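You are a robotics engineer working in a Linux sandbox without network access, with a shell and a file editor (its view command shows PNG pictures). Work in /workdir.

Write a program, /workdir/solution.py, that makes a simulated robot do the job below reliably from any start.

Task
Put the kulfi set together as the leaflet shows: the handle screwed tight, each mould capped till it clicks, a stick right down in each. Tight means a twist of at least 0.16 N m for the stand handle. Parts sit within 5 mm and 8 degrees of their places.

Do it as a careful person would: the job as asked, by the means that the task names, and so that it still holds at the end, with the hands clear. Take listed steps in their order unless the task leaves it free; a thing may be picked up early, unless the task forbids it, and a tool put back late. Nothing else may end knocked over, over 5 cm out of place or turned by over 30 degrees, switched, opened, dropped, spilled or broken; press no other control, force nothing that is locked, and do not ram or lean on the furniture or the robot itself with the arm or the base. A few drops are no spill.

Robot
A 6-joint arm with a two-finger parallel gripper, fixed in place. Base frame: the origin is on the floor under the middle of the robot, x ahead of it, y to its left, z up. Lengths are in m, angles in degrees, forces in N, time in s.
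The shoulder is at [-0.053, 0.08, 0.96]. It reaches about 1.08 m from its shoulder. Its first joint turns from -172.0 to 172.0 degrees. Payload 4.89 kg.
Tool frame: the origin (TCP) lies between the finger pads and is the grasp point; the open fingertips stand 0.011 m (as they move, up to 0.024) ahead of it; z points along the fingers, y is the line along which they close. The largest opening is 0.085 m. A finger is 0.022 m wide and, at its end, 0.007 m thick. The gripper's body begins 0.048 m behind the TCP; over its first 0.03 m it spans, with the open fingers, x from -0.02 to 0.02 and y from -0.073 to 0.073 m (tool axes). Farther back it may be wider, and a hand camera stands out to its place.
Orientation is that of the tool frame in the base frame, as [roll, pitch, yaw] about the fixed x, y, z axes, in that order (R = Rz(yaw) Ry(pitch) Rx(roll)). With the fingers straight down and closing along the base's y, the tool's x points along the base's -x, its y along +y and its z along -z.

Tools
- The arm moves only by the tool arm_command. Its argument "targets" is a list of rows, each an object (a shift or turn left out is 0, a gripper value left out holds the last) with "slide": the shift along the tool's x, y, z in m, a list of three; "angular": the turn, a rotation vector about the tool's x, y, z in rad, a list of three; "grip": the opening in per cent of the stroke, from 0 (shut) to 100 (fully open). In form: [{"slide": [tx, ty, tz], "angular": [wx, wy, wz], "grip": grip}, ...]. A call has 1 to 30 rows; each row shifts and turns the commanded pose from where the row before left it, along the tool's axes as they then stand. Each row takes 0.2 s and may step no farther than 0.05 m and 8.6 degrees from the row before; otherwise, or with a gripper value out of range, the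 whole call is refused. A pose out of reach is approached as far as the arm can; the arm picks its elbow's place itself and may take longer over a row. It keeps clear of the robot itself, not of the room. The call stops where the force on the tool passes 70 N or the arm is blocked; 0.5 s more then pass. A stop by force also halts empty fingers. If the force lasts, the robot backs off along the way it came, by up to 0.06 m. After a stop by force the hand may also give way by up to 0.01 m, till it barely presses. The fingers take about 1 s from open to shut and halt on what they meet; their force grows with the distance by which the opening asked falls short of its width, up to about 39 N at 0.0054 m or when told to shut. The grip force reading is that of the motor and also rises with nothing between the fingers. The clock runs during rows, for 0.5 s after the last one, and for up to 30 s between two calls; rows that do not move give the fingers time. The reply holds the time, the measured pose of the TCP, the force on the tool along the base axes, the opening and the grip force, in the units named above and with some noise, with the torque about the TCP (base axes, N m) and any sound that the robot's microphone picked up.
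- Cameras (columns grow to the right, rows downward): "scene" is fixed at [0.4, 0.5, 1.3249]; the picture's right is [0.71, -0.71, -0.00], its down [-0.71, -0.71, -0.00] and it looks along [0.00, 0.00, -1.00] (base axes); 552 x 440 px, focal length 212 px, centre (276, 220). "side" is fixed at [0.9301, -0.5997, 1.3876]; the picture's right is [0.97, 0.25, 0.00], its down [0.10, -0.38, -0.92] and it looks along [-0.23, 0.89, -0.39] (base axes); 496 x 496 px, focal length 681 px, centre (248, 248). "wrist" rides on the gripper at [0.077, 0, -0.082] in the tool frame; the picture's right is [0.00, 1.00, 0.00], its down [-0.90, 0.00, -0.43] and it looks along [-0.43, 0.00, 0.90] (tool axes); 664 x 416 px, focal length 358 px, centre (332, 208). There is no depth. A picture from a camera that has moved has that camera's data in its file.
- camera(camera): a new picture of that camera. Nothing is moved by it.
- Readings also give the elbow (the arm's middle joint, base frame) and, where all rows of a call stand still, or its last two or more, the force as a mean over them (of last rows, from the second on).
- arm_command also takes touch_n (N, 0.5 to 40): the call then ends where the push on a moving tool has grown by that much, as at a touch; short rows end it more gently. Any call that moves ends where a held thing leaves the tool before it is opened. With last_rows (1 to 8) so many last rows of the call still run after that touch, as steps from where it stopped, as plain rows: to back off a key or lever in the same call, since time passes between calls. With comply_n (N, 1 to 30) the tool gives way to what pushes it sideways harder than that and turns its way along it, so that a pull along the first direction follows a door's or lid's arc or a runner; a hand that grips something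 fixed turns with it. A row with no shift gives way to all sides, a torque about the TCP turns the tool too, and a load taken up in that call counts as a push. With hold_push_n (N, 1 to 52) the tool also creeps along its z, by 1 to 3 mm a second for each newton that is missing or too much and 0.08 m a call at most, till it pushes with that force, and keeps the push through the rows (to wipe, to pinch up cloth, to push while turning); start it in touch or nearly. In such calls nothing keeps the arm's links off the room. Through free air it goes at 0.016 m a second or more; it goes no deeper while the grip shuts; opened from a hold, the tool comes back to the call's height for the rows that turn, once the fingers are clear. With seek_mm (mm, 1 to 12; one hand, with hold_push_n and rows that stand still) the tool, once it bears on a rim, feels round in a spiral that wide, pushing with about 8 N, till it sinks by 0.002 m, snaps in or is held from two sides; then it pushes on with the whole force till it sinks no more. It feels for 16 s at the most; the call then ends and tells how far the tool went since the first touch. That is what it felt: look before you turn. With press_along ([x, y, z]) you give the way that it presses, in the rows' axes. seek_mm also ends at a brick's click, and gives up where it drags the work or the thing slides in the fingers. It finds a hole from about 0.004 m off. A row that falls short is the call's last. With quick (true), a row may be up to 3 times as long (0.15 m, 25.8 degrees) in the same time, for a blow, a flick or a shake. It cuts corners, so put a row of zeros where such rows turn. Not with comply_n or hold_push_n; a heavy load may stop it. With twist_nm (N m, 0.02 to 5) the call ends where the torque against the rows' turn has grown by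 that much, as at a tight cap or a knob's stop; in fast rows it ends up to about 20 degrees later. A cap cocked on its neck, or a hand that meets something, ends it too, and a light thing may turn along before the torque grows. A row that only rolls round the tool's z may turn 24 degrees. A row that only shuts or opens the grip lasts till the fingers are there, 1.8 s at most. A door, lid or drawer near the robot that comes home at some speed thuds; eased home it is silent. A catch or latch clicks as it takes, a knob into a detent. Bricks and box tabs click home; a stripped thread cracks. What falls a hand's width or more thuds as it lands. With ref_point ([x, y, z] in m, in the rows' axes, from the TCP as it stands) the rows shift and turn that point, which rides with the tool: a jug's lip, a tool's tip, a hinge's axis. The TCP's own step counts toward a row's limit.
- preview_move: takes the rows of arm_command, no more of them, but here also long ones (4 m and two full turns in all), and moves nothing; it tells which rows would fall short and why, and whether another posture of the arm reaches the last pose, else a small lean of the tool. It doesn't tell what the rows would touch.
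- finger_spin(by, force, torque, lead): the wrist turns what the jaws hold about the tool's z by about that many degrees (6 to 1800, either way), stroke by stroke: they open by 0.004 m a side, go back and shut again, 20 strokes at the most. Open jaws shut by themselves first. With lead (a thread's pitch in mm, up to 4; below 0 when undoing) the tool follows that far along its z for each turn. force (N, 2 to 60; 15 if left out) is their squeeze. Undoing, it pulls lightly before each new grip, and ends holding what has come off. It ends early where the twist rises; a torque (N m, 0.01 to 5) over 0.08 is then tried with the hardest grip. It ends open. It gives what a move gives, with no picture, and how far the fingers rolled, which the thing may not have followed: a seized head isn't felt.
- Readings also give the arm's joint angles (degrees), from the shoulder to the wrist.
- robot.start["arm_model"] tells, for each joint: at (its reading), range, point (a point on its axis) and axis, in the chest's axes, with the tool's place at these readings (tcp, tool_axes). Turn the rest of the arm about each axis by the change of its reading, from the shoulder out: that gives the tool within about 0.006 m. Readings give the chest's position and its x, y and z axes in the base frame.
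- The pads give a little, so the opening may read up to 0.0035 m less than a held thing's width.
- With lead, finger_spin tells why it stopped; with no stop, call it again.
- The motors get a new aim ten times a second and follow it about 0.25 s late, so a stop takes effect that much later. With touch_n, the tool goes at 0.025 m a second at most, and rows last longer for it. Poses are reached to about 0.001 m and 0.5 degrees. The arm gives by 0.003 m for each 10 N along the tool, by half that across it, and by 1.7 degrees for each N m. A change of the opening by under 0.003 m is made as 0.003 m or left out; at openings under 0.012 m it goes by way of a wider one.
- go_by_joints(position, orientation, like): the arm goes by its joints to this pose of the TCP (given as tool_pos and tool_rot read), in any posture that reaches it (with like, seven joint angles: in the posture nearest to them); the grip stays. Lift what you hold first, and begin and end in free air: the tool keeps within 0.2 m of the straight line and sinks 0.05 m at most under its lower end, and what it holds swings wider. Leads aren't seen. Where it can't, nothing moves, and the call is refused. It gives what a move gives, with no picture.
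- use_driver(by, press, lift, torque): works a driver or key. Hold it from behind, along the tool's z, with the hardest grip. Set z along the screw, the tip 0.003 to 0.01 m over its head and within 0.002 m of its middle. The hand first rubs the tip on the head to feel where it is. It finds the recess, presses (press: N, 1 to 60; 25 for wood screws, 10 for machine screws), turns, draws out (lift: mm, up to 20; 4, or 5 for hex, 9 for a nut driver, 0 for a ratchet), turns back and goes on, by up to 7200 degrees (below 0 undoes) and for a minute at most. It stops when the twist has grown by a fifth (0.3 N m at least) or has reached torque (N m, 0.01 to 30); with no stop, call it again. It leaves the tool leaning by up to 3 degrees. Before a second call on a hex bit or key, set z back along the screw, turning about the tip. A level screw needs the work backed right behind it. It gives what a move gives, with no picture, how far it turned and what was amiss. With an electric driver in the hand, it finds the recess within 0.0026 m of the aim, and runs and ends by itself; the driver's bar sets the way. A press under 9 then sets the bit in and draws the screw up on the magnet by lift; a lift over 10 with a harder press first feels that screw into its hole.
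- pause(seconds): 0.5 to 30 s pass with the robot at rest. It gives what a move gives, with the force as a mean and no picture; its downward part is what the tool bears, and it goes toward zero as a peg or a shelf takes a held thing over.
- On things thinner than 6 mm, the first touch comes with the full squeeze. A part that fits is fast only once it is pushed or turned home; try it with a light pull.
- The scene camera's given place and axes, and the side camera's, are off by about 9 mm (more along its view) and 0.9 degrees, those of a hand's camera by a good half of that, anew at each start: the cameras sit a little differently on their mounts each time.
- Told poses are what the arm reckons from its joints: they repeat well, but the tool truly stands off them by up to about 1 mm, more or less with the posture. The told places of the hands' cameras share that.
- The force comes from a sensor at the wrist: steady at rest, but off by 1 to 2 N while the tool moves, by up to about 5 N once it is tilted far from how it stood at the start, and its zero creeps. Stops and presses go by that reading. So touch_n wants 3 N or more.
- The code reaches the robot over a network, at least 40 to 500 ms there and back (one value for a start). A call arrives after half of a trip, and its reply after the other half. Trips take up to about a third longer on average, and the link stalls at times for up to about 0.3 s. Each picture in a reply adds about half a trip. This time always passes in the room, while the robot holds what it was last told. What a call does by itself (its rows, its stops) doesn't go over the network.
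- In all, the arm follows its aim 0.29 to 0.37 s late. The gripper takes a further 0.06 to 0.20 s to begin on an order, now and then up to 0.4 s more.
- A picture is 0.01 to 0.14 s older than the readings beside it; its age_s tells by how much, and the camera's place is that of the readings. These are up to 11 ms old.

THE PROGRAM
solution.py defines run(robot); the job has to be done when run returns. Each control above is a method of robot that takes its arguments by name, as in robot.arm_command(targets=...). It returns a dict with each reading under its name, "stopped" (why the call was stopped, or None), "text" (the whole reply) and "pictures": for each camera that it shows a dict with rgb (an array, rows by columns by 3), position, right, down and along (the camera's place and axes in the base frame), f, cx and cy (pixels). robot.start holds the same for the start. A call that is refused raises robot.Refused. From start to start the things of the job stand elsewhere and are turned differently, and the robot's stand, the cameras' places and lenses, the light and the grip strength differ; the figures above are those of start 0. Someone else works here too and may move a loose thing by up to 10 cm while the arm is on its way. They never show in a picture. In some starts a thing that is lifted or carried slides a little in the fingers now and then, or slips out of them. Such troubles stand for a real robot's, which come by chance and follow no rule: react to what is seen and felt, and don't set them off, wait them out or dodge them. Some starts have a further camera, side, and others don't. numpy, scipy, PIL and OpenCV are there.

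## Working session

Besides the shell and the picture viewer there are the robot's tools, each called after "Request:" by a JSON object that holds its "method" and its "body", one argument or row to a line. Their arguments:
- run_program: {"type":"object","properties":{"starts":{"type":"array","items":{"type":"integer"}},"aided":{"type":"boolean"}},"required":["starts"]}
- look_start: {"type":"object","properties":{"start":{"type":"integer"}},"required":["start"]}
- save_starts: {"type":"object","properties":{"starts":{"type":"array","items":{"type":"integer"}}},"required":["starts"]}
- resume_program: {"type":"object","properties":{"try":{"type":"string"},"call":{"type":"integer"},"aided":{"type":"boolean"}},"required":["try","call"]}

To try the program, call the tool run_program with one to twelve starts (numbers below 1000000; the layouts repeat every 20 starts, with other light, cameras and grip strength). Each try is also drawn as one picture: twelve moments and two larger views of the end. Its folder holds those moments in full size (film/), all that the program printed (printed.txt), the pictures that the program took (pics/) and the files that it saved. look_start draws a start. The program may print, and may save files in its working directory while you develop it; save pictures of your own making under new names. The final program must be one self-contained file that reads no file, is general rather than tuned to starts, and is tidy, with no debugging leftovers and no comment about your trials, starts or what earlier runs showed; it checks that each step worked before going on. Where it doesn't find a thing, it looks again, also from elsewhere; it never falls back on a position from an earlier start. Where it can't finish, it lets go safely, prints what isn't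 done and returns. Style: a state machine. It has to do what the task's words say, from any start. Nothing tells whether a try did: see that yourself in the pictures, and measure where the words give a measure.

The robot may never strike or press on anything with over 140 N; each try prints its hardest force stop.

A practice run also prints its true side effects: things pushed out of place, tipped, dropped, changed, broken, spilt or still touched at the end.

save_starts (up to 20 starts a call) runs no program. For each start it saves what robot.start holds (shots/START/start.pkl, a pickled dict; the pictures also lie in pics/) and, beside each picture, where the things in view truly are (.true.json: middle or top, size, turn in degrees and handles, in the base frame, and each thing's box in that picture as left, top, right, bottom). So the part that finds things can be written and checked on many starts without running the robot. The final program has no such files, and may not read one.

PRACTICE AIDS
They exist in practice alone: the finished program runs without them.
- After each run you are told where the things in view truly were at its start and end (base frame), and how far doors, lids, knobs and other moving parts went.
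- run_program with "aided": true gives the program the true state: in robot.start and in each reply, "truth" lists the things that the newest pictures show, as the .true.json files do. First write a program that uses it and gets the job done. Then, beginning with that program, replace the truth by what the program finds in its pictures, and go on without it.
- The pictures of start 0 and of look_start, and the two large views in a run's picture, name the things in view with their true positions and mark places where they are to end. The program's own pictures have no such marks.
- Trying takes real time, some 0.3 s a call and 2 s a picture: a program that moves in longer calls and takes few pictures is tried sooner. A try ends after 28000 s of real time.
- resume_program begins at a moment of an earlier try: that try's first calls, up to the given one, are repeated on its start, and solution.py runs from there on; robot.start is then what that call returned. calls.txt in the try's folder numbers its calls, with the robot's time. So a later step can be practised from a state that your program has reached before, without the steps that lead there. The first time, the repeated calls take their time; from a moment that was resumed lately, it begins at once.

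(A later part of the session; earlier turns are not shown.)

View /workdir/v/end.png

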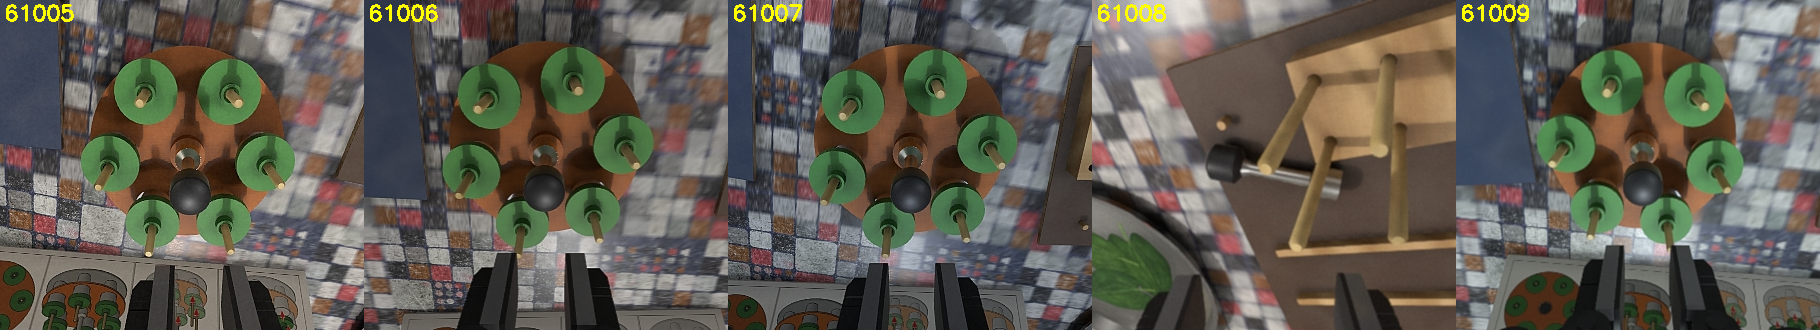

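```bash
cd /workdir/dev; cat src/a_head.py src/b_shapes.py src/f_terrain.py
```

```text
"""Puts the kulfi set together in the leaflet's order: plate, handle, moulds, caps, sticks.

The wrist camera is calibrated on the table cloth, and the parts are found by fitting their shapes
to its pictures (World). Grips and paths are chosen on a height map of the table (Planner). Each
grasp and each set-down is checked by sight and by touch (Hand). A state machine takes the steps
in turn, and after any setback it looks at the scene anew (Job).
"""
import collections
import enum
import functools
import itertools
from dataclasses import dataclass

import cv2
import numpy as np
from scipy import ndimage
from scipy.optimize import least_squares
from scipy.spatial.transform import Rotation

MM = 0.001
UP = np.array([0.0, 0.0, 1.0])


class Setback(Exception):
    """A step did not go as planned; the scene, and above all the doubtful part, needs a new look."""

    def __init__(self, message, doubtful=None):
        super().__init__(message)
        self.doubtful = doubtful


# ---------------------------------------------------------------- geometry

def norm(v):
    return np.linalg.norm(v, axis=-1)


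def unit(v):
    v = np.asarray(v, float)
    return v / np.maximum(norm(v), 1e-12)[..., None]


def dot(a, b):
    return np.sum(a * b, axis=-1)


def angle(a, b):
    """Angle between directions, in degrees."""
    return np.degrees(np.arccos(np.clip(dot(unit(a), unit(b)), -1, 1)))


def heading(degrees):
    """Level unit vector(s) at the given bearing."""
    a = np.radians(degrees)
    return np.stack([np.cos(a), np.sin(a), np.zeros_like(a)], axis=-1)


def bearing(v):
    return np.degrees(np.arctan2(v[..., 1], v[..., 0]))


def ramp(value, low, high):
    """0 at low, rising evenly to 1 at high."""
    return np.clip((value - low) / (high - low), 0, 1)


def wrap(degrees, period=360.0):
    return (degrees + period / 2) % period - period / 2


def turn(axis, degrees):
    """Rotation matrix (or matrices) about an axis."""
    return Rotation.from_rotvec(unit(axis) * np.radians(degrees)[..., None]).as_matrix()


def frame(z, x_hint):
    """Rotation matrix (or matrices) with the given z, and x as near the hint as it can be."""
    z, x_hint = np.broadcast_arrays(unit(z), np.asarray(x_hint, float))
    x = unit(x_hint - z * dot(x_hint, z)[..., None])
    return np.stack([x, np.cross(z, x), z], axis=-1)


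def pose(rotation, position):
    """Homogeneous matrix (or matrices)."""
    rotation, position = np.asarray(rotation), np.asarray(position)
    out = np.zeros(np.broadcast_shapes(rotation.shape[:-2], position.shape[:-1]) + (4, 4))
    out[..., :3, :3], out[..., :3, 3], out[..., 3, 3] = rotation, position, 1
    return out


def shifted(poses, shift):
    return pose(poses[..., :3, :3], poses[..., :3, 3] + shift)


def carry(poses, points):
    """Points given in the frame of each pose, in the outer frame."""
    origins = poses[:3, 3] if poses.ndim == 2 else poses[..., None, :3, 3]
    return points @ np.swapaxes(poses[..., :3, :3], -1, -2) + origins


def turn_between(a, b):
    """Rotation vector from pose a to pose b, in a's axes."""
    return Rotation.from_matrix(a[:3, :3].T @ b[:3, :3]).as_rotvec()


inverse = np.linalg.inv
# ---------------------------------------------------------------- shapes

def circle(height, radius, centre=(0, 0, 0)):
    """Points and tangents round a level circle."""
    around = np.linspace(0, 360, int(np.clip(radius * 3.5, 16, 120)), endpoint=False)
    return MM * (np.add(centre, [0, 0, height]) + radius * heading(around)), heading(around + 90)


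def segment(a, b, count=5):
    a, b = np.asarray(a, float), np.asarray(b, float)
    t = (np.arange(count)[:, None] + 0.5) / count
    return MM * (a + t * (b - a)), np.tile(unit(b - a), (count, 1))


def hexagon(height, across, down=None):
    """Edges of a hexagon whose flats face x, and of the prism that reaches down from it."""
    corners = across / np.sqrt(3) * heading(np.arange(30, 390, 60)) + UP * height
    edges = [segment(a, b) for a, b in zip(corners, np.roll(corners, 1, 0))]
    return edges + [segment(a, a - UP * down) for a in corners if down]


class Kind:
    """A part's shape, round about its z with the origin in its foot, and the edges that it shows.

    The profile lists (height, radius) in mm. Curves and flanks are listed by the cue that shows
    them; a flank is the silhouette between two heights. A bore is a centre, a radius and a height.
    """

    def __init__(self, name, profile, curves, flanks=None, bores=(), period=None):
        self.name, self.period = name, period
        self.heights, self.radii = MM * np.array(profile, float).T
        self.length, self.width = self.heights[-1], 2 * self.radii.max()
        self.curves = {cue: [np.concatenate(c) for c in zip(*some)] for cue, some in curves.items()}
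        self.flanks = flanks or {}
        self.bores = [[MM * np.asarray(measure) for measure in bore] for bore in bores]
        self.middle = UP * self.length / 2
        self.slices = np.unique(np.round(np.r_[self.heights[:-1] + 0.0006, self.heights[1:] - 0.0006], 3))

    def radius(self, height):
        return np.interp(height, self.heights, self.radii, left=0, right=0)

    def contains(self, points, inset=0.0004):
        height = points[..., 2]
        inside = ((norm(points[..., :2]) < self.radius(height) - inset)
                  & (height > inset) & (height < self.length - inset))
        for centre, radius, top in self.bores:
            inside &= (norm(points[..., :2] - centre[:2]) > radius + inset) | (height > top + inset)
        return inside

    def hides(self, points, eye):
        """Which of the points the part hides from an eye, all in its own frame."""
        rays = unit(eye - points)
        nearest = -dot(points[:, :2], rays[:, :2]) / (dot(rays[:, :2], rays[:, :2]) + 1e-9)
        steps = [np.full(len(points), step) for step in (0.001, 0.002, 0.004, 0.008, 0.016)] + [nearest]
        steps += [(height - points[:, 2]) / np.where(rays[:, 2], rays[:, 2], 1e-9)
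                  for height in self.slices]
        steps = np.clip(steps, 0.001, norm(eye - points))[..., None]
        return self.contains(points + steps * rays).any(0)

    def edges(self, eye):
        """For each cue, the points and tangents of the edges seen from a place in this frame."""
        found = {cue: [curve] for cue, curve in self.curves.items()}
        for cue, flanks in self.flanks.items():
            for low, high in flanks:
                r0, r1 = self.radius(MM * np.array([low + 0.01, high - 0.01])) / MM
                graze = (r0 + (r1 - r0) * (eye[2] / MM - low) / (high - low)) * MM / norm(eye[:2])
                for side in (-1, 1) if abs(graze) < 0.9 else ():
                    out = heading(bearing(eye) + side * np.degrees(np.arccos(graze)))
                    found.setdefault(cue, []).append(segment(
                        r0 * out + low * UP, r1 * out + high * UP, int((high - low) / 2.5) + 1))
        for cue, some in found.items():
            points, tangents = (np.concatenate(c) for c in zip(*some))
            seen = ~self.hides(points, eye)
            yield cue, points[seen], tangents[seen]

    @functools.lru_cache(None)
    def skin(self, spacing):
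        """Points all over the surface."""
        outline = np.column_stack([np.r_[0, self.radii, 0], np.r_[0, self.heights, self.length]])
        along = np.r_[0, np.cumsum(norm(np.diff(outline, axis=0)))]
        stations = np.union1d(np.arange(0, along[-1], spacing), along)
        return np.concatenate([
            r * heading(np.linspace(0, 360, int(2 * np.pi * r / spacing) + 1, endpoint=False)) + z * UP
            for r, z in zip(*(np.interp(stations, along, c) for c in outline.T))])


MAT = 0.008       # thickness of the mats that parts may lie on
HOLES = 66 * heading(np.arange(0, 360, 60))

STAND = Kind(
    "stand", [(0, 90), (6.3, 89.3), (6.8, 16.8), (10, 14), (42, 14), (42.01, 8.2), (57, 8.2),
              (59, 6.8), (59.01, 4), (72, 4), (73, 3)],
    {"any": [circle(6.3, 89.3), circle(6.8, 16.8), circle(42, 14), circle(73, 3),
             *hexagon(57, 16.4, 15), *hexagon(42, 16.4), *hexagon(59, 13.6)]},
    {"any": [(12, 42)]}, period=60)
PLATE = Kind(
    "plate", [(0, 91), (4, 91), (4.01, 16), (18, 16)],
    {"orange": [circle(z, r, centre) for z in (0.5, 4)
                for r, centre in [(91, (0, 0, 0))] + [(18.3, hole) for hole in HOLES]],
     "any": [circle(18, 16), *hexagon(18, 17.2)]},
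    bores=[(hole, 18.3, 4) for hole in HOLES], period=60)
HANDLE = Kind(
    "handle", [(0, 10.8), (16, 10.8), (21.6, 4.8), (66, 4.8), (72.6, 6.4), (77.3, 13.8), (96, 13.8),
               (100, 9)],
    {"any": [circle(0, 10.8), circle(16, 10.8), circle(21.6, 4.8), circle(72.6, 6.4),
             circle(77.3, 13.6), circle(96, 13.6), circle(100, 9)]},
    {"any": [(0, 16), (22, 66), (72.6, 77.3), (77.3, 96)]})
MOULD = Kind(
    "mould", [(0, 11.6), (1, 12.8), (75, 21)],
    {"rim": [circle(75, 20.2)], "any": [circle(0, 11.6), circle(75, 21), circle(75, 19.5)]},
    {"any": [(1, 75)]})
CAP = Kind(
    "cap", [(0, 24.5), (11, 24.5), (11.01, 8), (22, 8)],
    {"green": [circle(0, 24.5)],
     "any": [circle(0, 21.3), circle(8, 4), circle(10.8, 24.5), circle(22, 8), circle(22, 6)]},
    {"green": [(0, 11)]}, bores=[((0, 0), 21.3, 8)])
STICK = Kind(
    "stick", [(0, 2.7), (0.8, 3.5), (124.2, 3.5), (125, 2.7)],
    {"any": [circle(0, 2.9), circle(125, 2.9)]}, {"any": [(1, 124)]})


CAMERA = np.array([0.077, 0, -0.082])           # in tool axes
SIGHT = unit([-0.33, 0, 0.944])                 # from the camera, between the fingers and ahead of them


def fingertip(gap):
    """How far the fingertips stand ahead of the TCP at an opening."""
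    return np.interp(gap, [0.016, 0.045, 0.060, 0.085], [0.0244, 0.0218, 0.019, 0.011])


def hand_slabs(gap):
    """The gripper as convex slabs in tool axes: an outline in y and z, and a range of x, in mm."""
    g, tip = gap / MM / 2, fingertip(gap) / MM
    knee = (np.interp(g, [0, 20, 42.5], [64, 69, 70]), np.interp(g, [0, 42.5], [-65, -90]))
    finger = [([(g, tip), (g + 8, tip), (g + 15, tip - 6), (g + 16, tip - 37), (g, tip - 37)], -11, 11),
              ([(g + 16, tip - 33), (g + 32, tip - 46), (knee[0], knee[1] + 4), (knee[0], knee[1] - 7),
                (38, -95), (g + 2, tip - 37)], -14, 14),
              ([(g + 2, tip - 38), (g + 14, tip - 38), (g + 14, tip - 50), (10, -78)], -20, 20)]
    finger += [([(-y, z) for y, z in outline], x0, x1) for outline, x0, x1 in finger]
    body = [(42, -90, -48, -20, 20), (18, -125, -82, -58, -35), (18, -120, -76, 58, 98),
            (40, -200, -90, -22, 22), (22, -200, -90, -40, 60)]
    return finger + [([(-y, z0), (y, z0), (y, z1), (-y, z1)], x0, x1) for y, z0, z1, x0, x1 in body]


# ---------------------------------------------------------------- what is in the way

def disc(radius):
    return cv2.getStructuringElement(cv2.MORPH_ELLIPSE, (2 * radius + 1,) * 2)


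def patches(mask, opening, least):
    """The mask's patches that are neither thin nor small."""
    labels, count = ndimage.label(cv2.morphologyEx(np.uint8(mask), cv2.MORPH_OPEN, disc(opening)))
    sizes = np.bincount(labels.ravel())
    return [np.uint8(labels == k) for k in range(1, count + 1) if sizes[k] > least]


def hull(cells, like):
    return cv2.fillConvexPoly(np.zeros_like(like), cv2.convexHull(np.int32(cells)), 1)


def distance_inside(mask):
    return cv2.distanceTransform(np.uint8(mask), cv2.DIST_L2, 5)


class Table:
    """Maps of the bare cloth, of the mats, and of the strange things that stand around."""

    RACK = 0.020    # height of the wooden pegs and battens on the mats

    def __init__(self, views, chart, height, base):
        self.chart, self.height = chart, height
        layers, dull, wood, seen = [], 0, 0, 0.1
        for view in views:
            colour = cv2.GaussianBlur(chart.lay(view, view.colour, height), (0, 0), 0.7)
            clear = cv2.erode(chart.lay(view, view.clear, height), disc(5))
            detail = colour - cv2.GaussianBlur(colour, (0, 0), 2.5)
            energy = cv2.blur(dot(detail, detail), (5, 5))
            layers.append((view.eye, clear > 0.5, np.float16(detail / np.sqrt(energy + 0.001)[..., None])))
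            dull = dull + (clear * (energy < 0.001) * (colour.max(2) < 1) * (tint(colour, "green") < 0.3)
                           * (np.ptp(colour, axis=2) > 0.1 * colour.max(2)))
            wood = wood + clear * chart.lay(view, tint(view.colour, "wood"), height + self.RACK)
            seen = seen + clear
        alike, pairs = chart.blank(), chart.blank() + 0.1
        for (eye, clear, detail), (eye2, clear2, detail2) in itertools.combinations(layers, 2):
            if 0.1 < norm(eye - eye2) < 0.5:    # flat cloth shows the same pattern from every side
                alike += (clear & clear2) * cv2.blur(dot(np.float32(detail), detail2), (11, 11))
                pairs += clear & clear2
        self.bare = sum(patches(alike > 0.4 * pairs, 7, 2500), chart.blank(dtype=np.uint8))
        if not self.bare.any():
            raise Setback("the table was not found")
        cloth = cv2.findNonZero(self.bare)[:, 0]
        covered = hull(cloth, self.bare) > self.bare
        self.mats = np.zeros_like(self.bare)
        dull = sum(patches((dull > np.maximum(0.15 * seen, 1.5)) & covered, 2, 30), self.mats)
        for group in patches(cv2.dilate(dull, disc(14)), 0, 0):
            if (group & dull).sum() > 1500:
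                self.mats |= cv2.dilate(hull(cv2.findNonZero(group & dull), group), disc(2))
        self.racks = self.mats & (wood > 0.7 * seen)
        self.top = hull(cv2.findNonZero(self.bare | self.mats), self.bare)
        behind = hull(np.r_[cloth, 2 * cloth - chart.cells(base)], self.bare)
        self.strange = (cv2.erode(behind, disc(10)) > (self.bare | self.mats)) & (pairs > 2)

    def clear_round(self, part, margin):
        """Takes nothing to be strange that lies within a margin round a part."""
        mark = np.ones_like(self.bare)
        mark[self.chart.index(carry(part.pose, part.kind.skin(0.004)))] = 0
        self.strange &= distance_inside(mark) * self.chart.cell > margin

    def ground(self):
        """Heights in mm; a strange thing is taken to be the taller the wider it is."""
        strange = cv2.dilate(sum(patches(self.strange, 7, 0), np.zeros_like(self.bare)), disc(3))
        heights = strange * (45 + 2 * distance_inside(strange) * self.chart.cell / MM)
        return np.uint8(np.clip(heights, np.maximum(self.mats * MAT, self.racks * self.RACK) / MM, 255))


class Terrain:
    """A height map of all that stands on the table, to tell how much room a pose leaves."""

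    MARGINS = np.array([1, 2, 4, 8, 15])        # mm
    LINK = ((30, 60), (45, 52), (60, 40))       # mm beside and below the middle of the arm's links

    def __init__(self, table, parts, block):
        self.chart, self.height = table.chart.finer(), table.height
        inland = distance_inside(table.top) * table.chart.cell      # how far the table's edge is
        heights, self.bare, self.inland = (cv2.resize(layer, self.chart.size, interpolation=cv2.INTER_NEAREST)
                                           for layer in (table.ground(), table.bare, inland))
        for points in [carry(part.pose, part.kind.skin(0.0008)) for part in parts] + [block]:
            np.maximum.at(heights, self.chart.index(points),
                          np.uint8(np.clip((points[:, 2] - self.height) / MM + 0.5, 0, 255)))
        coarse = np.float32(cv2.dilate(heights, disc(4))[::5, ::5])
        self.link_floor = self.height + MM * np.max(
            [cv2.dilate(coarse, disc(radius // 5)) + rise for radius, rise in self.LINK], 0)
        self.maps = []
        for step in np.diff(self.MARGINS, prepend=0):
            heights = cv2.dilate(heights, disc(int(step)))
            self.maps.append(heights)

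    def free_spots(self, allowed):
        """Up to four places on bare cloth, of those allowed, with room round them and far from the edge."""
        room = distance_inside(self.bare & (self.maps[0] == 0)) * self.chart.cell
        merit = (room > 0.045) * (np.minimum(room, 0.08) + 0.3 * np.minimum(self.inland, 0.16))
        rows, columns = np.mgrid[:room.shape[0]:5, :room.shape[1]:5].reshape(2, -1)
        places = np.column_stack([self.chart.low + self.chart.cell * np.c_[columns, rows],
                                  np.full(len(rows), self.height)])
        merit = merit[rows, columns] * allowed(places)
        for _ in range(4):
            if merit.any():
                spot = places[merit.argmax()]
                merit[norm(places - spot) < 0.12] = 0
                yield spot

    def bears(self, points):
        """Whether all the points are over the table, and not near its edge."""
        return self.inland[self.chart.index(points)].min() > 0.02

    def exposure(self, place):
        """From 0 to 1, how near the table's edge a part at this pose lies, or would get if it rolled."""
        ends = place[:3, 3] + np.outer([-0.1, 0.1], np.cross(place[:3, 2], UP))
        return ramp(self.inland[self.chart.index(ends)].min(), 0.15, 0)

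    def passes(self, links):
        """Whether the arm's links, given by points along their middles, stay clear."""
        rows, columns = self.chart.index(links)
        return np.all(links[..., 2] > self.link_floor[rows // 5, columns // 5], -1)

    def room(self, tools, body):
        """For each tool pose, the widest margin in mm that the body's points keep; 0 in a collision."""
        points, least_height = body
        room = np.zeros(len(tools))
        for first in range(0, len(tools), 400):
            places = carry(tools[first:first + 400].astype(np.float32), points)
            rows, columns = self.chart.index(places)
            heights = (places[..., 2] - self.height) / MM
            tool, point = np.nonzero(heights - self.maps[-1][rows, columns] < self.MARGINS[-1])
            rows, columns, heights = rows[tool, point], columns[tool, point], heights[tool, point]
            for margin, widened in zip(self.MARGINS, self.maps):
                close = heights - widened[rows, columns] < np.minimum(margin, least_height[point])
                clear = np.bincount(tool[close], minlength=len(places)) == 0
                room[first:first + 400][clear] = margin
        return room


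@functools.lru_cache(None)
def hand_points(millimetres):
    """Points over the gripper's surface at an opening."""
    points = []
    for number, (outline, x0, x1) in enumerate(hand_slabs(MM * millimetres)):
        spacing = 6 if number < 7 else 10
        corners = np.array(outline, float)
        rim = np.concatenate([np.linspace(a, b, int(norm(b - a) / spacing) + 1, endpoint=False)
                              for a, b in zip(corners, np.roll(corners, -1, 0))])
        face = np.r_[rim, (rim[::2] + 2 * corners.mean(0)) / 3, (2 * rim[::2] + corners.mean(0)) / 3]
        for x in np.linspace(x0, x1, int((x1 - x0) / spacing) + 2):
            points.append(np.insert(face if x in (x0, x1) else rim, 0, x, axis=1))
    return MM * np.concatenate(points)


def body_of(gap, held=None):
    """The points that must keep clear, in tool axes, and the most height in mm that each needs."""
    points = hand_points(round(gap / MM))
    least_height = np.where(points[:, 2] > fingertip(gap) - 0.012, 1.0, np.inf)
    if held is not None:
        skin = carry(held.in_hand, held.kind.skin(0.006))
        points, least_height = np.r_[points, skin], np.r_[least_height, np.full(len(skin), np.inf)]
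    return points.astype(np.float32), least_height
```

```bash
cd /workdir/dev; cat src/g_plan.py
```

```text
# ---------------------------------------------------------------- planning

SPIN_ANGLES = np.arange(0, 360, 6.0)
SPINS = pose(turn(UP, SPIN_ANGLES), np.zeros(3))
SLACK = 0.009       # how much wider than a part the fingers open
BACK_OFF = 0.045    # the straight run to and from a grasp
STAGES = {          # tilts at which a part is set down for a new grip; a leaning cap falls upright
    PLATE: (0,), HANDLE: (0, 88), MOULD: (0, 84), CAP: (0, 44, 146), STICK: (90,)}


@dataclass(eq=False)
class Grip:
    """The tool's pose in a part's frame, with the fingers closing across the part's axis."""
    tool: np.ndarray
    width: float
    cost: float


@dataclass
class Way:
    """How to take a part somewhere: the tool's pose in its frame, and its pose at the end."""
    cost: float
    grip: Grip
    tool: np.ndarray
    end: np.ndarray
    slot: int


def holds_on(kind, pitch):
    """Places to hold a part: height on its axis, the fingertips' reach beyond, width (mm), cost."""
    sin, cos = abs(np.sin(np.radians(pitch))), abs(np.cos(np.radians(pitch)))
    steep, crosswise, upon = abs(pitch) <= 35, 45 <= abs(pitch) <= 135, 65 <= abs(pitch) <= 115

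    def across(height, depth):
        """With the pads' corner so deep beyond the axis, and their contact centred at the height."""
        contact = min(depth / (sin * cos + 1e-9), 22 / sin)
        return height + np.sign(abs(pitch) - 90) * (11 / sin - contact / 2), (depth - 11 * cos) / sin

    if kind is STAND and steep:
        yield 14 + 11 * sin, 0, 28, 0
    if kind is PLATE and steep:
        yield 5.5 + 11 * sin, 0, 32, 4 * sin ** 2
    if kind is CAP and abs(pitch) <= 25:
        yield 12.2 + 11 * sin, 0, 16, 15 * sin ** 2
    if kind is CAP and abs(pitch) >= 40:
        yield 5.5, 5, 49, 3
    if kind is MOULD and steep:
        yield 75, 15, 42, 0
    if kind is MOULD and crosswise:
        yield from ((*across(71, 16), 42, 0.5), (*across(72, 10), 42, 2), (*across(10, 9), 30, 3))
    if kind is MOULD and upon:
        yield *across(40, 10), 36.5, 3
    if kind is HANDLE and steep:
        yield 87, 9, 27.6, 0
    if kind is HANDLE and crosswise:
        for depth, cost in ((10, 0), (7, 1.2), (4.5, 4)):
            yield from ((*across(87, depth + 1), 27.6, cost), (*across(38, depth), 9.6, cost),
                        (*across(52, depth), 9.6, cost), (*across(7, min(depth, 9)), 21.6, cost + 1))
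    if kind is STICK and steep:
        yield 113, 9, 7, 0
    if kind is STICK and upon:
        yield from ((*across(height, 1.4), 7, 0) for height in (106, 62, 19))


@functools.lru_cache(None)
def grips_of(kind):
    grips = []
    for pitch in range(-180, 180, 5):
        rotation = turn([0, 1, 0], np.array(180.0 - pitch))
        for height, beyond, width, cost in holds_on(kind, pitch):
            tool = pose(rotation, MM * height * UP - (fingertip(MM * width) - MM * beyond) * rotation[:, 2])
            if not kind.contains(carry(tool, hand_points(round(width + 1)))).any():
                grips.append(Grip(tool, MM * width, cost))
    return grips


@functools.lru_cache(None)
def hooks():
    """Poses of the shut fingertips just over the handle's shaft, between its two shoulders."""
    found = []
    for pitch, roll in itertools.product(range(50, 131, 10), (0, 75, 90, 105, 180, 255, 270, 285)):
        rotation = turn([0, 1, 0], np.array(180.0 - pitch)) @ turn(UP, np.array(float(roll)))
        points = hand_points(0) @ rotation.T
        lowest = points[points[:, 0] > points[:, 0].max() - 0.002]
        tool = pose(rotation, [-0.0055 - lowest[:, 0].max(), 0, 0.045] - lowest.mean(0) * [0, 1, 1])
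        if not HANDLE.contains(carry(tool, hand_points(0)), 0).any():
            found.append(Grip(tool, 0.0, 0.5 * (roll % 90 > 0)))
    return found


def along_fingers(tool, distance):
    return shifted(tool, distance * tool[..., :3, 2])


def aligned(kind, place, goal):
    """The goal, spun about its axis so that a part gets there with the least turning."""
    spin = bearing(goal[:3, :3].T @ place[:3, 0])
    return goal @ pose(turn(UP, np.array(spin - wrap(spin, kind.period or 1e-6))), np.zeros(3))


class Planner:
    """Chooses grips and paths that the arm can reach and that keep clear of everything."""

    def __init__(self, kinematics, terrain):
        self.kinematics, self.terrain = kinematics, terrain

    def reach(self, tools):
        """Spare reach in m; below zero also where the wrist would touch something."""
        spare, links = self.kinematics.solve(tools)
        return np.where(self.terrain.passes(links), spare, -1)

    def site_costs(self, kind, place, grips, most_lift=0.135):
        """The cost of each grip at each spin about the axis, for a part at a place."""
        tools = place @ SPINS @ np.stack([grip.tool for grip in grips])[:, None]
        lift = min(kind.length + 0.035, most_lift) if place[2, 2] > 0.8 else 0.025
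        spare = np.minimum(self.reach(tools), self.reach(shifted(tools, lift * UP)))
        tilt, slope = angle(tools[..., :3, 2], -UP), abs(tools[..., 2, 1])
        roll = abs(self.kinematics.roll(tools))
        costs = ((tilt / 50) ** 2 + 5 * slope ** 2 + 0.3 * (roll / 180) ** 2 + ramp(roll, 160, 173)
                 + 1.5 * ramp(spare, 0.03, 0))
        costs[(spare < 0.003) | (tilt > 88) | (slope > 0.6)] = np.inf
        for k, grip in enumerate(grips):
            open_gap, usable = grip.width + SLACK, np.isfinite(costs[k])
            sunk = along_fingers(tools[k, usable], fingertip(grip.width) - fingertip(open_gap))
            room = self.terrain.room(sunk, body_of(open_gap))
            costs[k, usable] += np.where(room > 0, 6 / np.maximum(room, 1), np.inf)
        return costs

    def transfers(self, kind, start, ends):
        """The ways from a pose to any of the ends, each of which is a pose, a cost and a slot."""
        grips = grips_of(kind)
        first = self.site_costs(kind, start, grips)
        usable = np.flatnonzero(np.isfinite(first.min(1)))
        if not len(usable):
            return
        classes = len(SPINS) * kind.period // 360 if kind.period else 1
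        for end, extra, slot in ends:
            costs = self.site_costs(kind, end, [grips[k] for k in usable])
            for (k, cost), same in itertools.product(zip(usable, costs), range(classes)):
                a, b, spins = first[k, same::classes], cost[same::classes], SPINS[same::classes]
                total = grips[k].cost + a.min() + b.min() + extra
                if np.isfinite(total):
                    taken, left = spins[a.argmin()], spins[b.argmin()]
                    yield Way(total, grips[k], taken @ grips[k].tool, end @ left @ inverse(taken), slot)

    def stages(self, kind, tilts):
        """Poses of a part at these tilts on free spots of the table, well clear of everything."""
        spots = self.terrain.free_spots(lambda at: abs(self.kinematics.radius(at) - 0.71) < 0.14)
        stages = [resting(kind, tilt, spot, direction) for spot in spots for tilt in tilts
                  for direction in range(0, 360, 45 if tilt else 360)]
        skin = kind.skin(0.004)
        return [stage for stage in stages
                if self.terrain.room(shifted(stage, 0.003 * UP)[None], (skin, np.ones(len(skin))))[0] >= 8]

    def drags(self, start, ends):
        """The ways to draw a lying handle lengthwise to any of the ends, each a pose and a cost."""
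        first = self.site_costs(HANDLE, start, hooks())
        first[:, (start @ SPINS)[:, 2, 0] > -0.85] = np.inf      # the hook has to come from above
        core = HANDLE.skin(0.003) * [0.6, 0.6, 1]
        for end, extra in ends:
            slide = self.terrain.room(straight(start, end), (core, np.ones(len(core))))
            if slide.min() < 1 or not self.terrain.bears(carry(end, core)):
                continue
            costs = first + self.site_costs(HANDLE, end, hooks()) + [[hook.cost] for hook in hooks()] + extra
            for k, spin in zip(*np.unravel_index(np.argsort(costs, None)[:12], costs.shape)):
                tool = SPINS[spin] @ hooks()[k].tool
                stroke = straight(start @ tool, end @ tool)
                if np.isfinite(costs[k, spin]) and self.free(stroke, body_of(0), 1):
                    yield Way(costs[k, spin], hooks()[k], tool, end, None)
                    break

    def way_out(self, kind, place, tool, gap):
        """The shift that takes the open hand clear of a part, back along its fingers or up; or None."""
        body = body_of(gap)
        over = carry(place, kind.skin(0.006))[:, 2].max() - carry(tool, fingertip(gap) * UP)[2] + 0.025
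        for shift in (-BACK_OFF * tool[:3, 2], max(over, BACK_OFF) * UP):
            path = straight(shifted(tool, shift), tool)
            if self.free(path, body, 1) and not kind.contains(carry(inverse(place) @ path, body[0])).any():
                return shift
        return None

    def set_down_pose(self, part, goal, width, drop):
        """The tool's pose that brings a held part to a goal with little turning, or None.

        Where the fingers would touch first, the part may end above the goal by as much as the drop.
        """
        grip = Grip(inverse(part.in_hand), width, 0)
        turning = np.where(SPIN_ANGLES % (part.kind.period or 1), np.inf, abs(wrap(SPIN_ANGLES)) / 3)
        for rise in np.arange(0, drop + MM, 0.003):
            end = shifted(aligned(part.kind, part.pose, goal), rise * UP)
            near = shifted(end, 0.003 * UP)     # the last of the way is made by touch
            costs = self.site_costs(part.kind, near, [grip])[0] + turning
            if np.isfinite(costs.min()):
                return end @ SPINS[costs.argmin()] @ grip.tool
        return None

    def refuges(self, part, width, drop):
        """Tool poses for leaving a held part on the table: first those at rest and far from the edge."""
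        for tilts in (STAGES[part.kind], (60,), (30,), (0,)):
            for stage in sorted(self.stages(part.kind, tilts), key=self.terrain.exposure):
                tool = self.set_down_pose(part, stage, width, drop)
                if tool is not None:
                    yield tool

    def onward_costs(self, kind, stages, goals):
        """For a part at each stage, the cost of getting it to a goal, by other stages if need be."""
        grips = grips_of(kind)
        sites = np.stack([self.site_costs(kind, place, grips).min(1) for place in [*stages, *goals]])
        hops = (sites[:len(stages), None] + sites + [grip.cost for grip in grips]).min(2) + 4
        costs = np.r_[np.full(len(stages), np.inf), np.zeros(len(goals))]
        for _ in range(2):
            costs[:len(stages)] = (hops + costs).min(1)
        return costs[:len(stages)]

    def raised(self, tool, level):
        """The pose lifted to a level, and drawn in as far as the arm's reach demands."""
        inward = -np.arange(0, 0.2, 0.005)[:, None] * self.kinematics.outward(tool[:3, 3])
        tools = shifted(tool, inward + (level - tool[2, 3]) * UP)
        return tools[np.argmax(self.reach(tools) > 0.004)]

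    def free(self, path, body, room):
        return self.reach(path).min() > -0.001 and self.terrain.room(path, body).min() >= room

    def route(self, start, end, body, end_body):
        """A path up, round and down, no higher than need be; None if there is none.

        The fingers take their new opening before the last leg.
        """
        start_room = min(self.terrain.room(start[None], body)[0], 4)
        end_room = np.clip(self.terrain.room(end[None], end_body)[0], 1, 4)
        if body is end_body and norm((end - start)[:3, 3]) < 0.1 and norm(turn_between(start, end)) < 0.3:
            if self.free(straight(start, end), body, min(start_room, end_room)):
                return [straight(start, end)]
        for level in max(start[2, 3], end[2, 3]) + np.arange(0, 0.28, 0.015):
            up, down = straight(start, self.raised(start, level)), straight(self.raised(end, level), end)
            if self.free(up, body, start_room) and self.free(down, end_body, end_room):
                for bulge in (0, 0.05, -0.04):
                    over = self.kinematics.between(up[-1], down[0], bulge)
                    if self.free(over, body, 15):
                        return [up, over, down]
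        return None

    def vantage(self, target, distance, roll, body):
        """A pose from which the wrist camera shows the target, clear of the fingers."""
        for farther, tilt in itertools.product(np.arange(0, 0.25, 0.02), (0, 10, 20, 30, 40)):
            z = self.kinematics.outward(target) * np.sin(np.radians(tilt)) - UP * np.cos(np.radians(tilt))
            tool = self.kinematics.tool_pose(target, z, np.array(float(roll)))
            tool = shifted(tool, -tool[:3, :3] @ (CAMERA + (distance + farther) * SIGHT))
            if self.reach(tool) > 0.015 and self.terrain.room(shifted(tool, -0.01 * UP)[None], body)[0] >= 15:
                return tool
        return None
```

```bash
cd /workdir/dev; cat src/i_hand.py
```

```text
# ---------------------------------------------------------------- skills

TOUCH = 5.0         # N that count as a touch
PRESS = 52.0        # N, the hardest push that a push fit is given
PROBES = [MM * radius * heading(direction)      # offsets at which a part is offered to its place
          for radius, step in ((0, 360), (1.4, 60), (2.7, 30)) for direction in np.arange(0.0, 360, step)]


class Hand:
    """Looks, picks up and sets down, and checks each of these."""

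    def __init__(self, robot):
        self.robot, self.arm, self.kinematics = robot, Arm(robot), Kinematics(robot.start)
        self.world = World(self.kinematics.base[2] - 0.2)
        self.held = self.origin = None

    def planner(self, *without):
        return Planner(self.kinematics, self.world.terrain(*without))

    def snap(self):
        view = View(self.robot.camera(camera="wrist")["pictures"]["wrist"], self.arm.pose, self.arm.gap)
        if self.world.mount is not None:
            self.world.develop(view)
        return view

    def check_hold(self):
        if self.held and not self.arm.gripping:
            lost, self.held = self.held, None
            self.world.parts.remove(lost)
            raise Setback(f"the {lost.kind.name} slipped out of the fingers")

    def follow(self, path, step=0.04, **options):
        """Goes along a path on which nothing should be met."""
        arrived = self.arm.follow(path, step, **options)
        self.check_hold()
        if not arrived:
            raise Setback(f"the arm was stopped: {self.arm.stopped}")

    def route(self, start, end, gap=None):
        if self.world.table is None:
            return [self.kinematics.between(start, end)]
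        body = body_of(self.arm.gap, self.held)
        return self.planner().route(start, end, body, body if gap is None else body_of(gap))

    def home(self):
        """A pose high over the table's near side, from which any other can be reached."""
        place = (self.kinematics.base + 0.55 * self.kinematics.outward(self.arm.aim[:3, 3])) * [1, 1, 0]
        return self.kinematics.tool_pose(place + (self.world.height + 0.33) * UP, -UP, np.array(0.0))

    def go_home(self):
        here, home = self.arm.aim, self.home()
        if self.world.table and here[2, 3] < home[2, 3]:
            self.arm.follow(straight(here, self.planner().raised(here, home[2, 3])), 0.02)
            self.check_hold()
        self.arm.by_joints(home)
        self.check_hold()

    def go(self, tool, gap=None):
        """Takes the hand to a pose through free air, to arrive with the given opening."""
        legs = self.route(self.arm.aim, tool, gap)
        if legs is None and self.route(self.home(), tool, gap):
            LOG("home")  # DEV
            self.go_home()
            legs = self.route(self.arm.aim, tool, gap)
        if legs is None:
            raise Setback("no free path was found")
        for leg in legs:
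            if leg is legs[-1] and gap is not None and abs(gap - self.arm.gap) > 0.002:
                self.arm.set_gap(gap)
            if not np.allclose(leg[0], leg[-1], atol=1e-4):
                self.follow(leg, 0.04 if len(legs) == 1 or leg is not legs[-1] else 0.03)
        self.arm.settle()

    def feel(self, tools, force=TOUCH):
        """Goes through some poses until the hand touches something; tells whether it did."""
        arrived = self.arm.follow(np.stack([self.arm.aim, *tools]), 0.005, touch_n=force)
        self.check_hold()
        return not arrived

    def way_out(self, part, tool, gap):
        shift = self.planner(part).way_out(part.kind, part.pose, tool, gap)
        return -BACK_OFF * tool[:3, 2] if shift is None else shift

    def withdraw(self, part):
        """Takes the open fingers away from a part."""
        self.arm.move(shifted(self.arm.aim, self.way_out(part, self.arm.aim, self.arm.gap)), 0.02)
        self.arm.settle()

    def views_of(self, target, distance=0.25, rolls=(-70, 0, 70)):
        """Pictures of a place from several sides."""
        views = []
        for roll in sorted(rolls, reverse=bool(self.kinematics.roll(self.arm.aim) > 0)):
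            tool = self.planner().vantage(target, distance, roll, body_of(self.arm.gap))
            if tool is not None:
                self.go(tool)
                views.append(self.snap())
        return views

    def look_round(self, target, doubtful=None):
        """Brings what is known about the surroundings of a place up to date."""
        self.world.update(self.views_of(target, 0.3), Chart.around(target[None], 0.22), doubtful)

    def seek_anew(self, part):
        """Looks for a part that may have rolled or tipped since the fingers left it."""
        self.world.parts.remove(part)
        self.look_round(part.middle)

    def confirm(self, part, views, leeway=0.006):
        """Makes sure that a part has not gone or moved far; tells whether it was plain to see."""
        expected = part.middle
        seen = self.world.refit(part, views)
        if seen is False or norm(part.middle - expected) > leeway:
            raise Setback(f"the {part.kind.name} is not where it was", part)
        return bool(seen)

    def survey(self, rounds):
        """Pictures of the whole table in rows of several postures, wider and other each round."""
        world, kinematics = self.world, self.kinematics

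        def row(bearings, radius, height, tilt, roll):
            views = []
            here = bearing(self.arm.aim[:3, 3] - kinematics.base)
            for direction in sorted(bearings, reverse=bool(here > np.mean(bearings))):
                out = heading(direction)
                place = (kinematics.base + radius * out) * [1, 1, 0] + (world.height + height) * UP
                z = out * np.sin(np.radians(tilt)) - UP * np.cos(np.radians(tilt))
                self.go(kinematics.tool_pose(place, z, np.array(roll + 25.0 * (rounds % 2))), 0)
                views.append(self.snap())
            return views

        views = row(workplace(self.robot.start, kinematics, world.height) + np.arange(-54, 55, 18),
                    0.58, 0.36, 0, -12)
        busy = np.array([cv2.Laplacian(view.grey[60:250, 200:460], cv2.CV_32F).std() for view in views])
        bearings = np.array([bearing(view.tool[:3, 3] - kinematics.base) for view in views])
        LOG("busy", bearings, busy)  # DEV
        bearings = bearings[busy > (0.5 - 0.1 * rounds) * busy.max()]
        low, high = bearings.min(), bearings.max()
        views += row(np.linspace(low + 5, high - 5, 5), 0.7, 0.34, 5, 85 if rounds % 2 else -85)
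        views += row(np.linspace(low, high, 6), 0.76, 0.33, 25, 135 if rounds % 2 == 0 else -160)
        if world.mount is None:
            world.mount, world.height = calibrate(views, world.height)
            world.white = white_of(views)
            LOG("calibrated", world.height, world.mount[:3, 3] / MM)  # DEV
            for view in views:
                world.develop(view)
        chart = Chart.around(np.array([view.on_level(view.centre, world.height) for view in views]), 0.28)
        world.update(views, chart)
        world.table = Table(views, chart, world.height, kinematics.base)
        world.explain_table()
        for place in world.hunches:
            if world.missing() and world.terrain().bears(place[None]):
                self.look_round(place)
        world.explain_table()

    def reach_for(self, part, tool, gap):
        """Brings the fingers round a part, the tool's pose being given in the part's frame."""
        out = self.way_out(part, part.pose @ tool, gap)
        self.go(shifted(part.pose @ tool, out), gap)
        self.confirm(part, [self.snap()])
        grasp = part.pose @ tool
        self.feel([shifted(grasp, 0.8 * out), grasp], 4)
        LOG("reached", part.kind.name, (self.arm.pose - grasp)[:3, 3] / MM)  # DEV
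        try:
            if (self.arm.pose - grasp)[2, 3] > (0.003 if part.pose[2, 2] > 0.5 else 0.006):
                raise Setback(f"the fingers met something on the way to the {part.kind.name}", part)
            self.confirm(part, [self.snap()], 0.004)
        except Setback:
            self.withdraw(part)
            raise

    def grasp(self, part, tool, width):
        self.reach_for(part, tool, width + SLACK)
        if part.kind is STICK and rest_of(STICK, part.pose).lying:      # the tips must be right down
            self.feel([shifted(self.arm.aim, -0.006 * UP)], 3)
        self.arm.set_gap(0)
        if not (self.arm.gripping and -0.005 < self.arm.gap - width < 0.003):
            self.arm.set_gap(max(width, self.arm.gap) + SLACK)
            self.withdraw(part)
            raise Setback(f"the fingers did not close on the {part.kind.name} as they should", part)

    def pick(self, part, way):
        self.grasp(part, way.tool, way.grip.width)
        self.held, self.origin = part, part.pose
        part.in_hand = inverse(self.arm.pose) @ part.pose
        part.in_hand = centred(part.in_hand, fingertip(self.arm.gap))
        lifts = shifted(self.arm.aim, np.arange(0.02, 0.14, 0.005)[:, None] * UP)
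        clear = self.world.terrain().room(lifts, body_of(self.arm.gap, part)) >= 4
        self.follow(np.stack([self.arm.aim, lifts[np.argmax(clear)]]), 0.015)

    def drag(self, handle, way):
        """Draws the lying handle along by one of its shoulders."""
        self.reach_for(handle, way.tool, 0)
        shift, before = (way.end - handle.pose)[:3, 3], self.arm.pose
        play = 0.014 * unit(shift)
        self.feel([shifted(self.arm.aim, shift + play)], 2.5 * TOUCH)
        handle.pose = shifted(handle.pose, (self.arm.pose - before)[:3, 3] * [1, 1, 0] - play)
        self.arm.move(shifted(self.arm.aim, -play / 2), 0.005)
        self.withdraw(handle)

    def let_go(self):
        part, self.held = self.held, None
        self.arm.set_gap(self.arm.gap + SLACK + MM)
        part.pose, part.in_hand = self.arm.pose @ part.in_hand, None
        self.withdraw(part)

    def offer(self, end, seat, support=None):
        """Brings the held part down to an end pose, which moves along with its support.

        Before each try the camera shows how both lie; later tries are made a little aside.
        """
        part = self.held
        for offset in PROBES if support else PROBES[:3]:
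            tool = end @ inverse(part.in_hand)
            self.go(self.planner().raised(tool, tool[2, 3] + seat.depth + seat.hover))
            view = self.snap()
            self.world.refit_held(part, view)
            if support:
                before = support.pose
                self.confirm(support, [view])
                end = support.pose @ inverse(before) @ end
            LOG("offer", offset / MM)  # DEV
            if self.lower(shifted(end, offset), seat):
                return
        raise Setback(f"the {part.kind.name} did not go down into its place")

    def lower(self, goal, seat):
        """Lowers the held part by touch and tells whether it got down; if not, lifts it again."""
        part = self.held
        tool = self.planner().set_down_pose(part, goal, self.arm.gap, seat.drop)
        if tool is None:
            raise Setback(f"the {part.kind.name} can't be set down as it is held")
        above = shifted(tool, (seat.depth + 0.006) * UP)
        self.go(above)
        for force in (TOUCH, 2.5 * TOUCH):
            touched = self.feel([shifted(tool, -0.008 * UP)], force)
            LOG("lowered", part.kind.name, force, touched, (self.arm.pose - tool)[:3, 3] / MM)  # DEV
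            if touched and self.arm.pose[2, 3] - tool[2, 3] < seat.slack:
                return True
        self.follow(np.stack([self.arm.aim, above]), 0.01)
        if not touched:
            raise Setback(f"nothing bore the {part.kind.name} where it should rest")
        return False

    def press(self, done):
        """Pushes down harder and harder until it is done; tells whether it got done."""
        start, idle = self.arm.aim, self.arm.force[2]
        for depth in np.arange(0.006, 0.055, 0.005):
            if done() or self.arm.force[2] - idle > PRESS - 6:
                break
            self.arm.move(shifted(start, -depth * UP), 0.005)
        self.arm.move(shifted(start, -0.001 * UP), 0.01)
        return done()

    def put_back(self):
        """Returns the held part to where it was taken from, or else sets it aside."""
        self.arm.move(shifted(self.arm.aim, 0.01 * UP), 0.01)
        try:
            self.offer(self.origin, ORIGIN)
            self.let_go()
        except Setback as _trouble:  # DEV
            LOG("not put back", _trouble)  # DEV
            if self.held:  # DEV
                self.set_aside()  # DEV
        except Setback:
            if self.held:
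                self.set_aside()

    def set_aside(self):
        """Leaves the held part on a free spot if it can; it is only let go over the table, in touch."""
        part, planner = self.held, self.planner()
        for tool in planner.refuges(part, self.arm.gap, CLOTH.drop):
            above = planner.raised(tool, tool[2, 3] + 0.04)
            if self.route(self.arm.aim, above):
                self.go(above)
                break
        if not (planner.terrain.bears(self.arm.aim[None, :3, 3])
                and self.feel([shifted(self.arm.aim, -0.3 * UP)])):
            raise Setback(f"no place to leave the {part.kind.name} was found")
        LOG("set aside", part.kind.name, self.arm.pose[:3, 3])  # DEV
        self.let_go()
        self.seek_anew(part)


def centred(in_hand, tip):
    """A part's pose in the tool's frame, once the pads have brought its axis between them."""
    axis = in_hand[:3, 2]
    rotation = frame(axis * [1, 0, 1], in_hand[:3, 0])
    height = dot((tip - 0.008) * UP - in_hand[:3, 3], axis)
    return pose(rotation, (carry(in_hand, height * UP) - height * rotation[:, 2]) * [1, 0, 1])


def workplace(start, kinematics, height):
    """The bearing at which the scene camera shows the green caps, or else the tool's own."""
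    view = View(start["pictures"]["scene"], None, None)
    green = tint((view.rgb / white_of([view])).astype(np.float32), "green") > 0.5
    pixels = np.argwhere(cv2.morphologyEx(np.uint8(green), cv2.MORPH_OPEN, np.ones((2, 2))))[:, ::-1]
    places = view.on_level(pixels, height)
    places = places[(abs(kinematics.radius(places) - 0.75) < 0.35) & (places[:, 0] > -0.2)]
    return np.median(bearing((places if len(places) > 30 else np.array(start["tool_pos"])) - kinematics.base))
```

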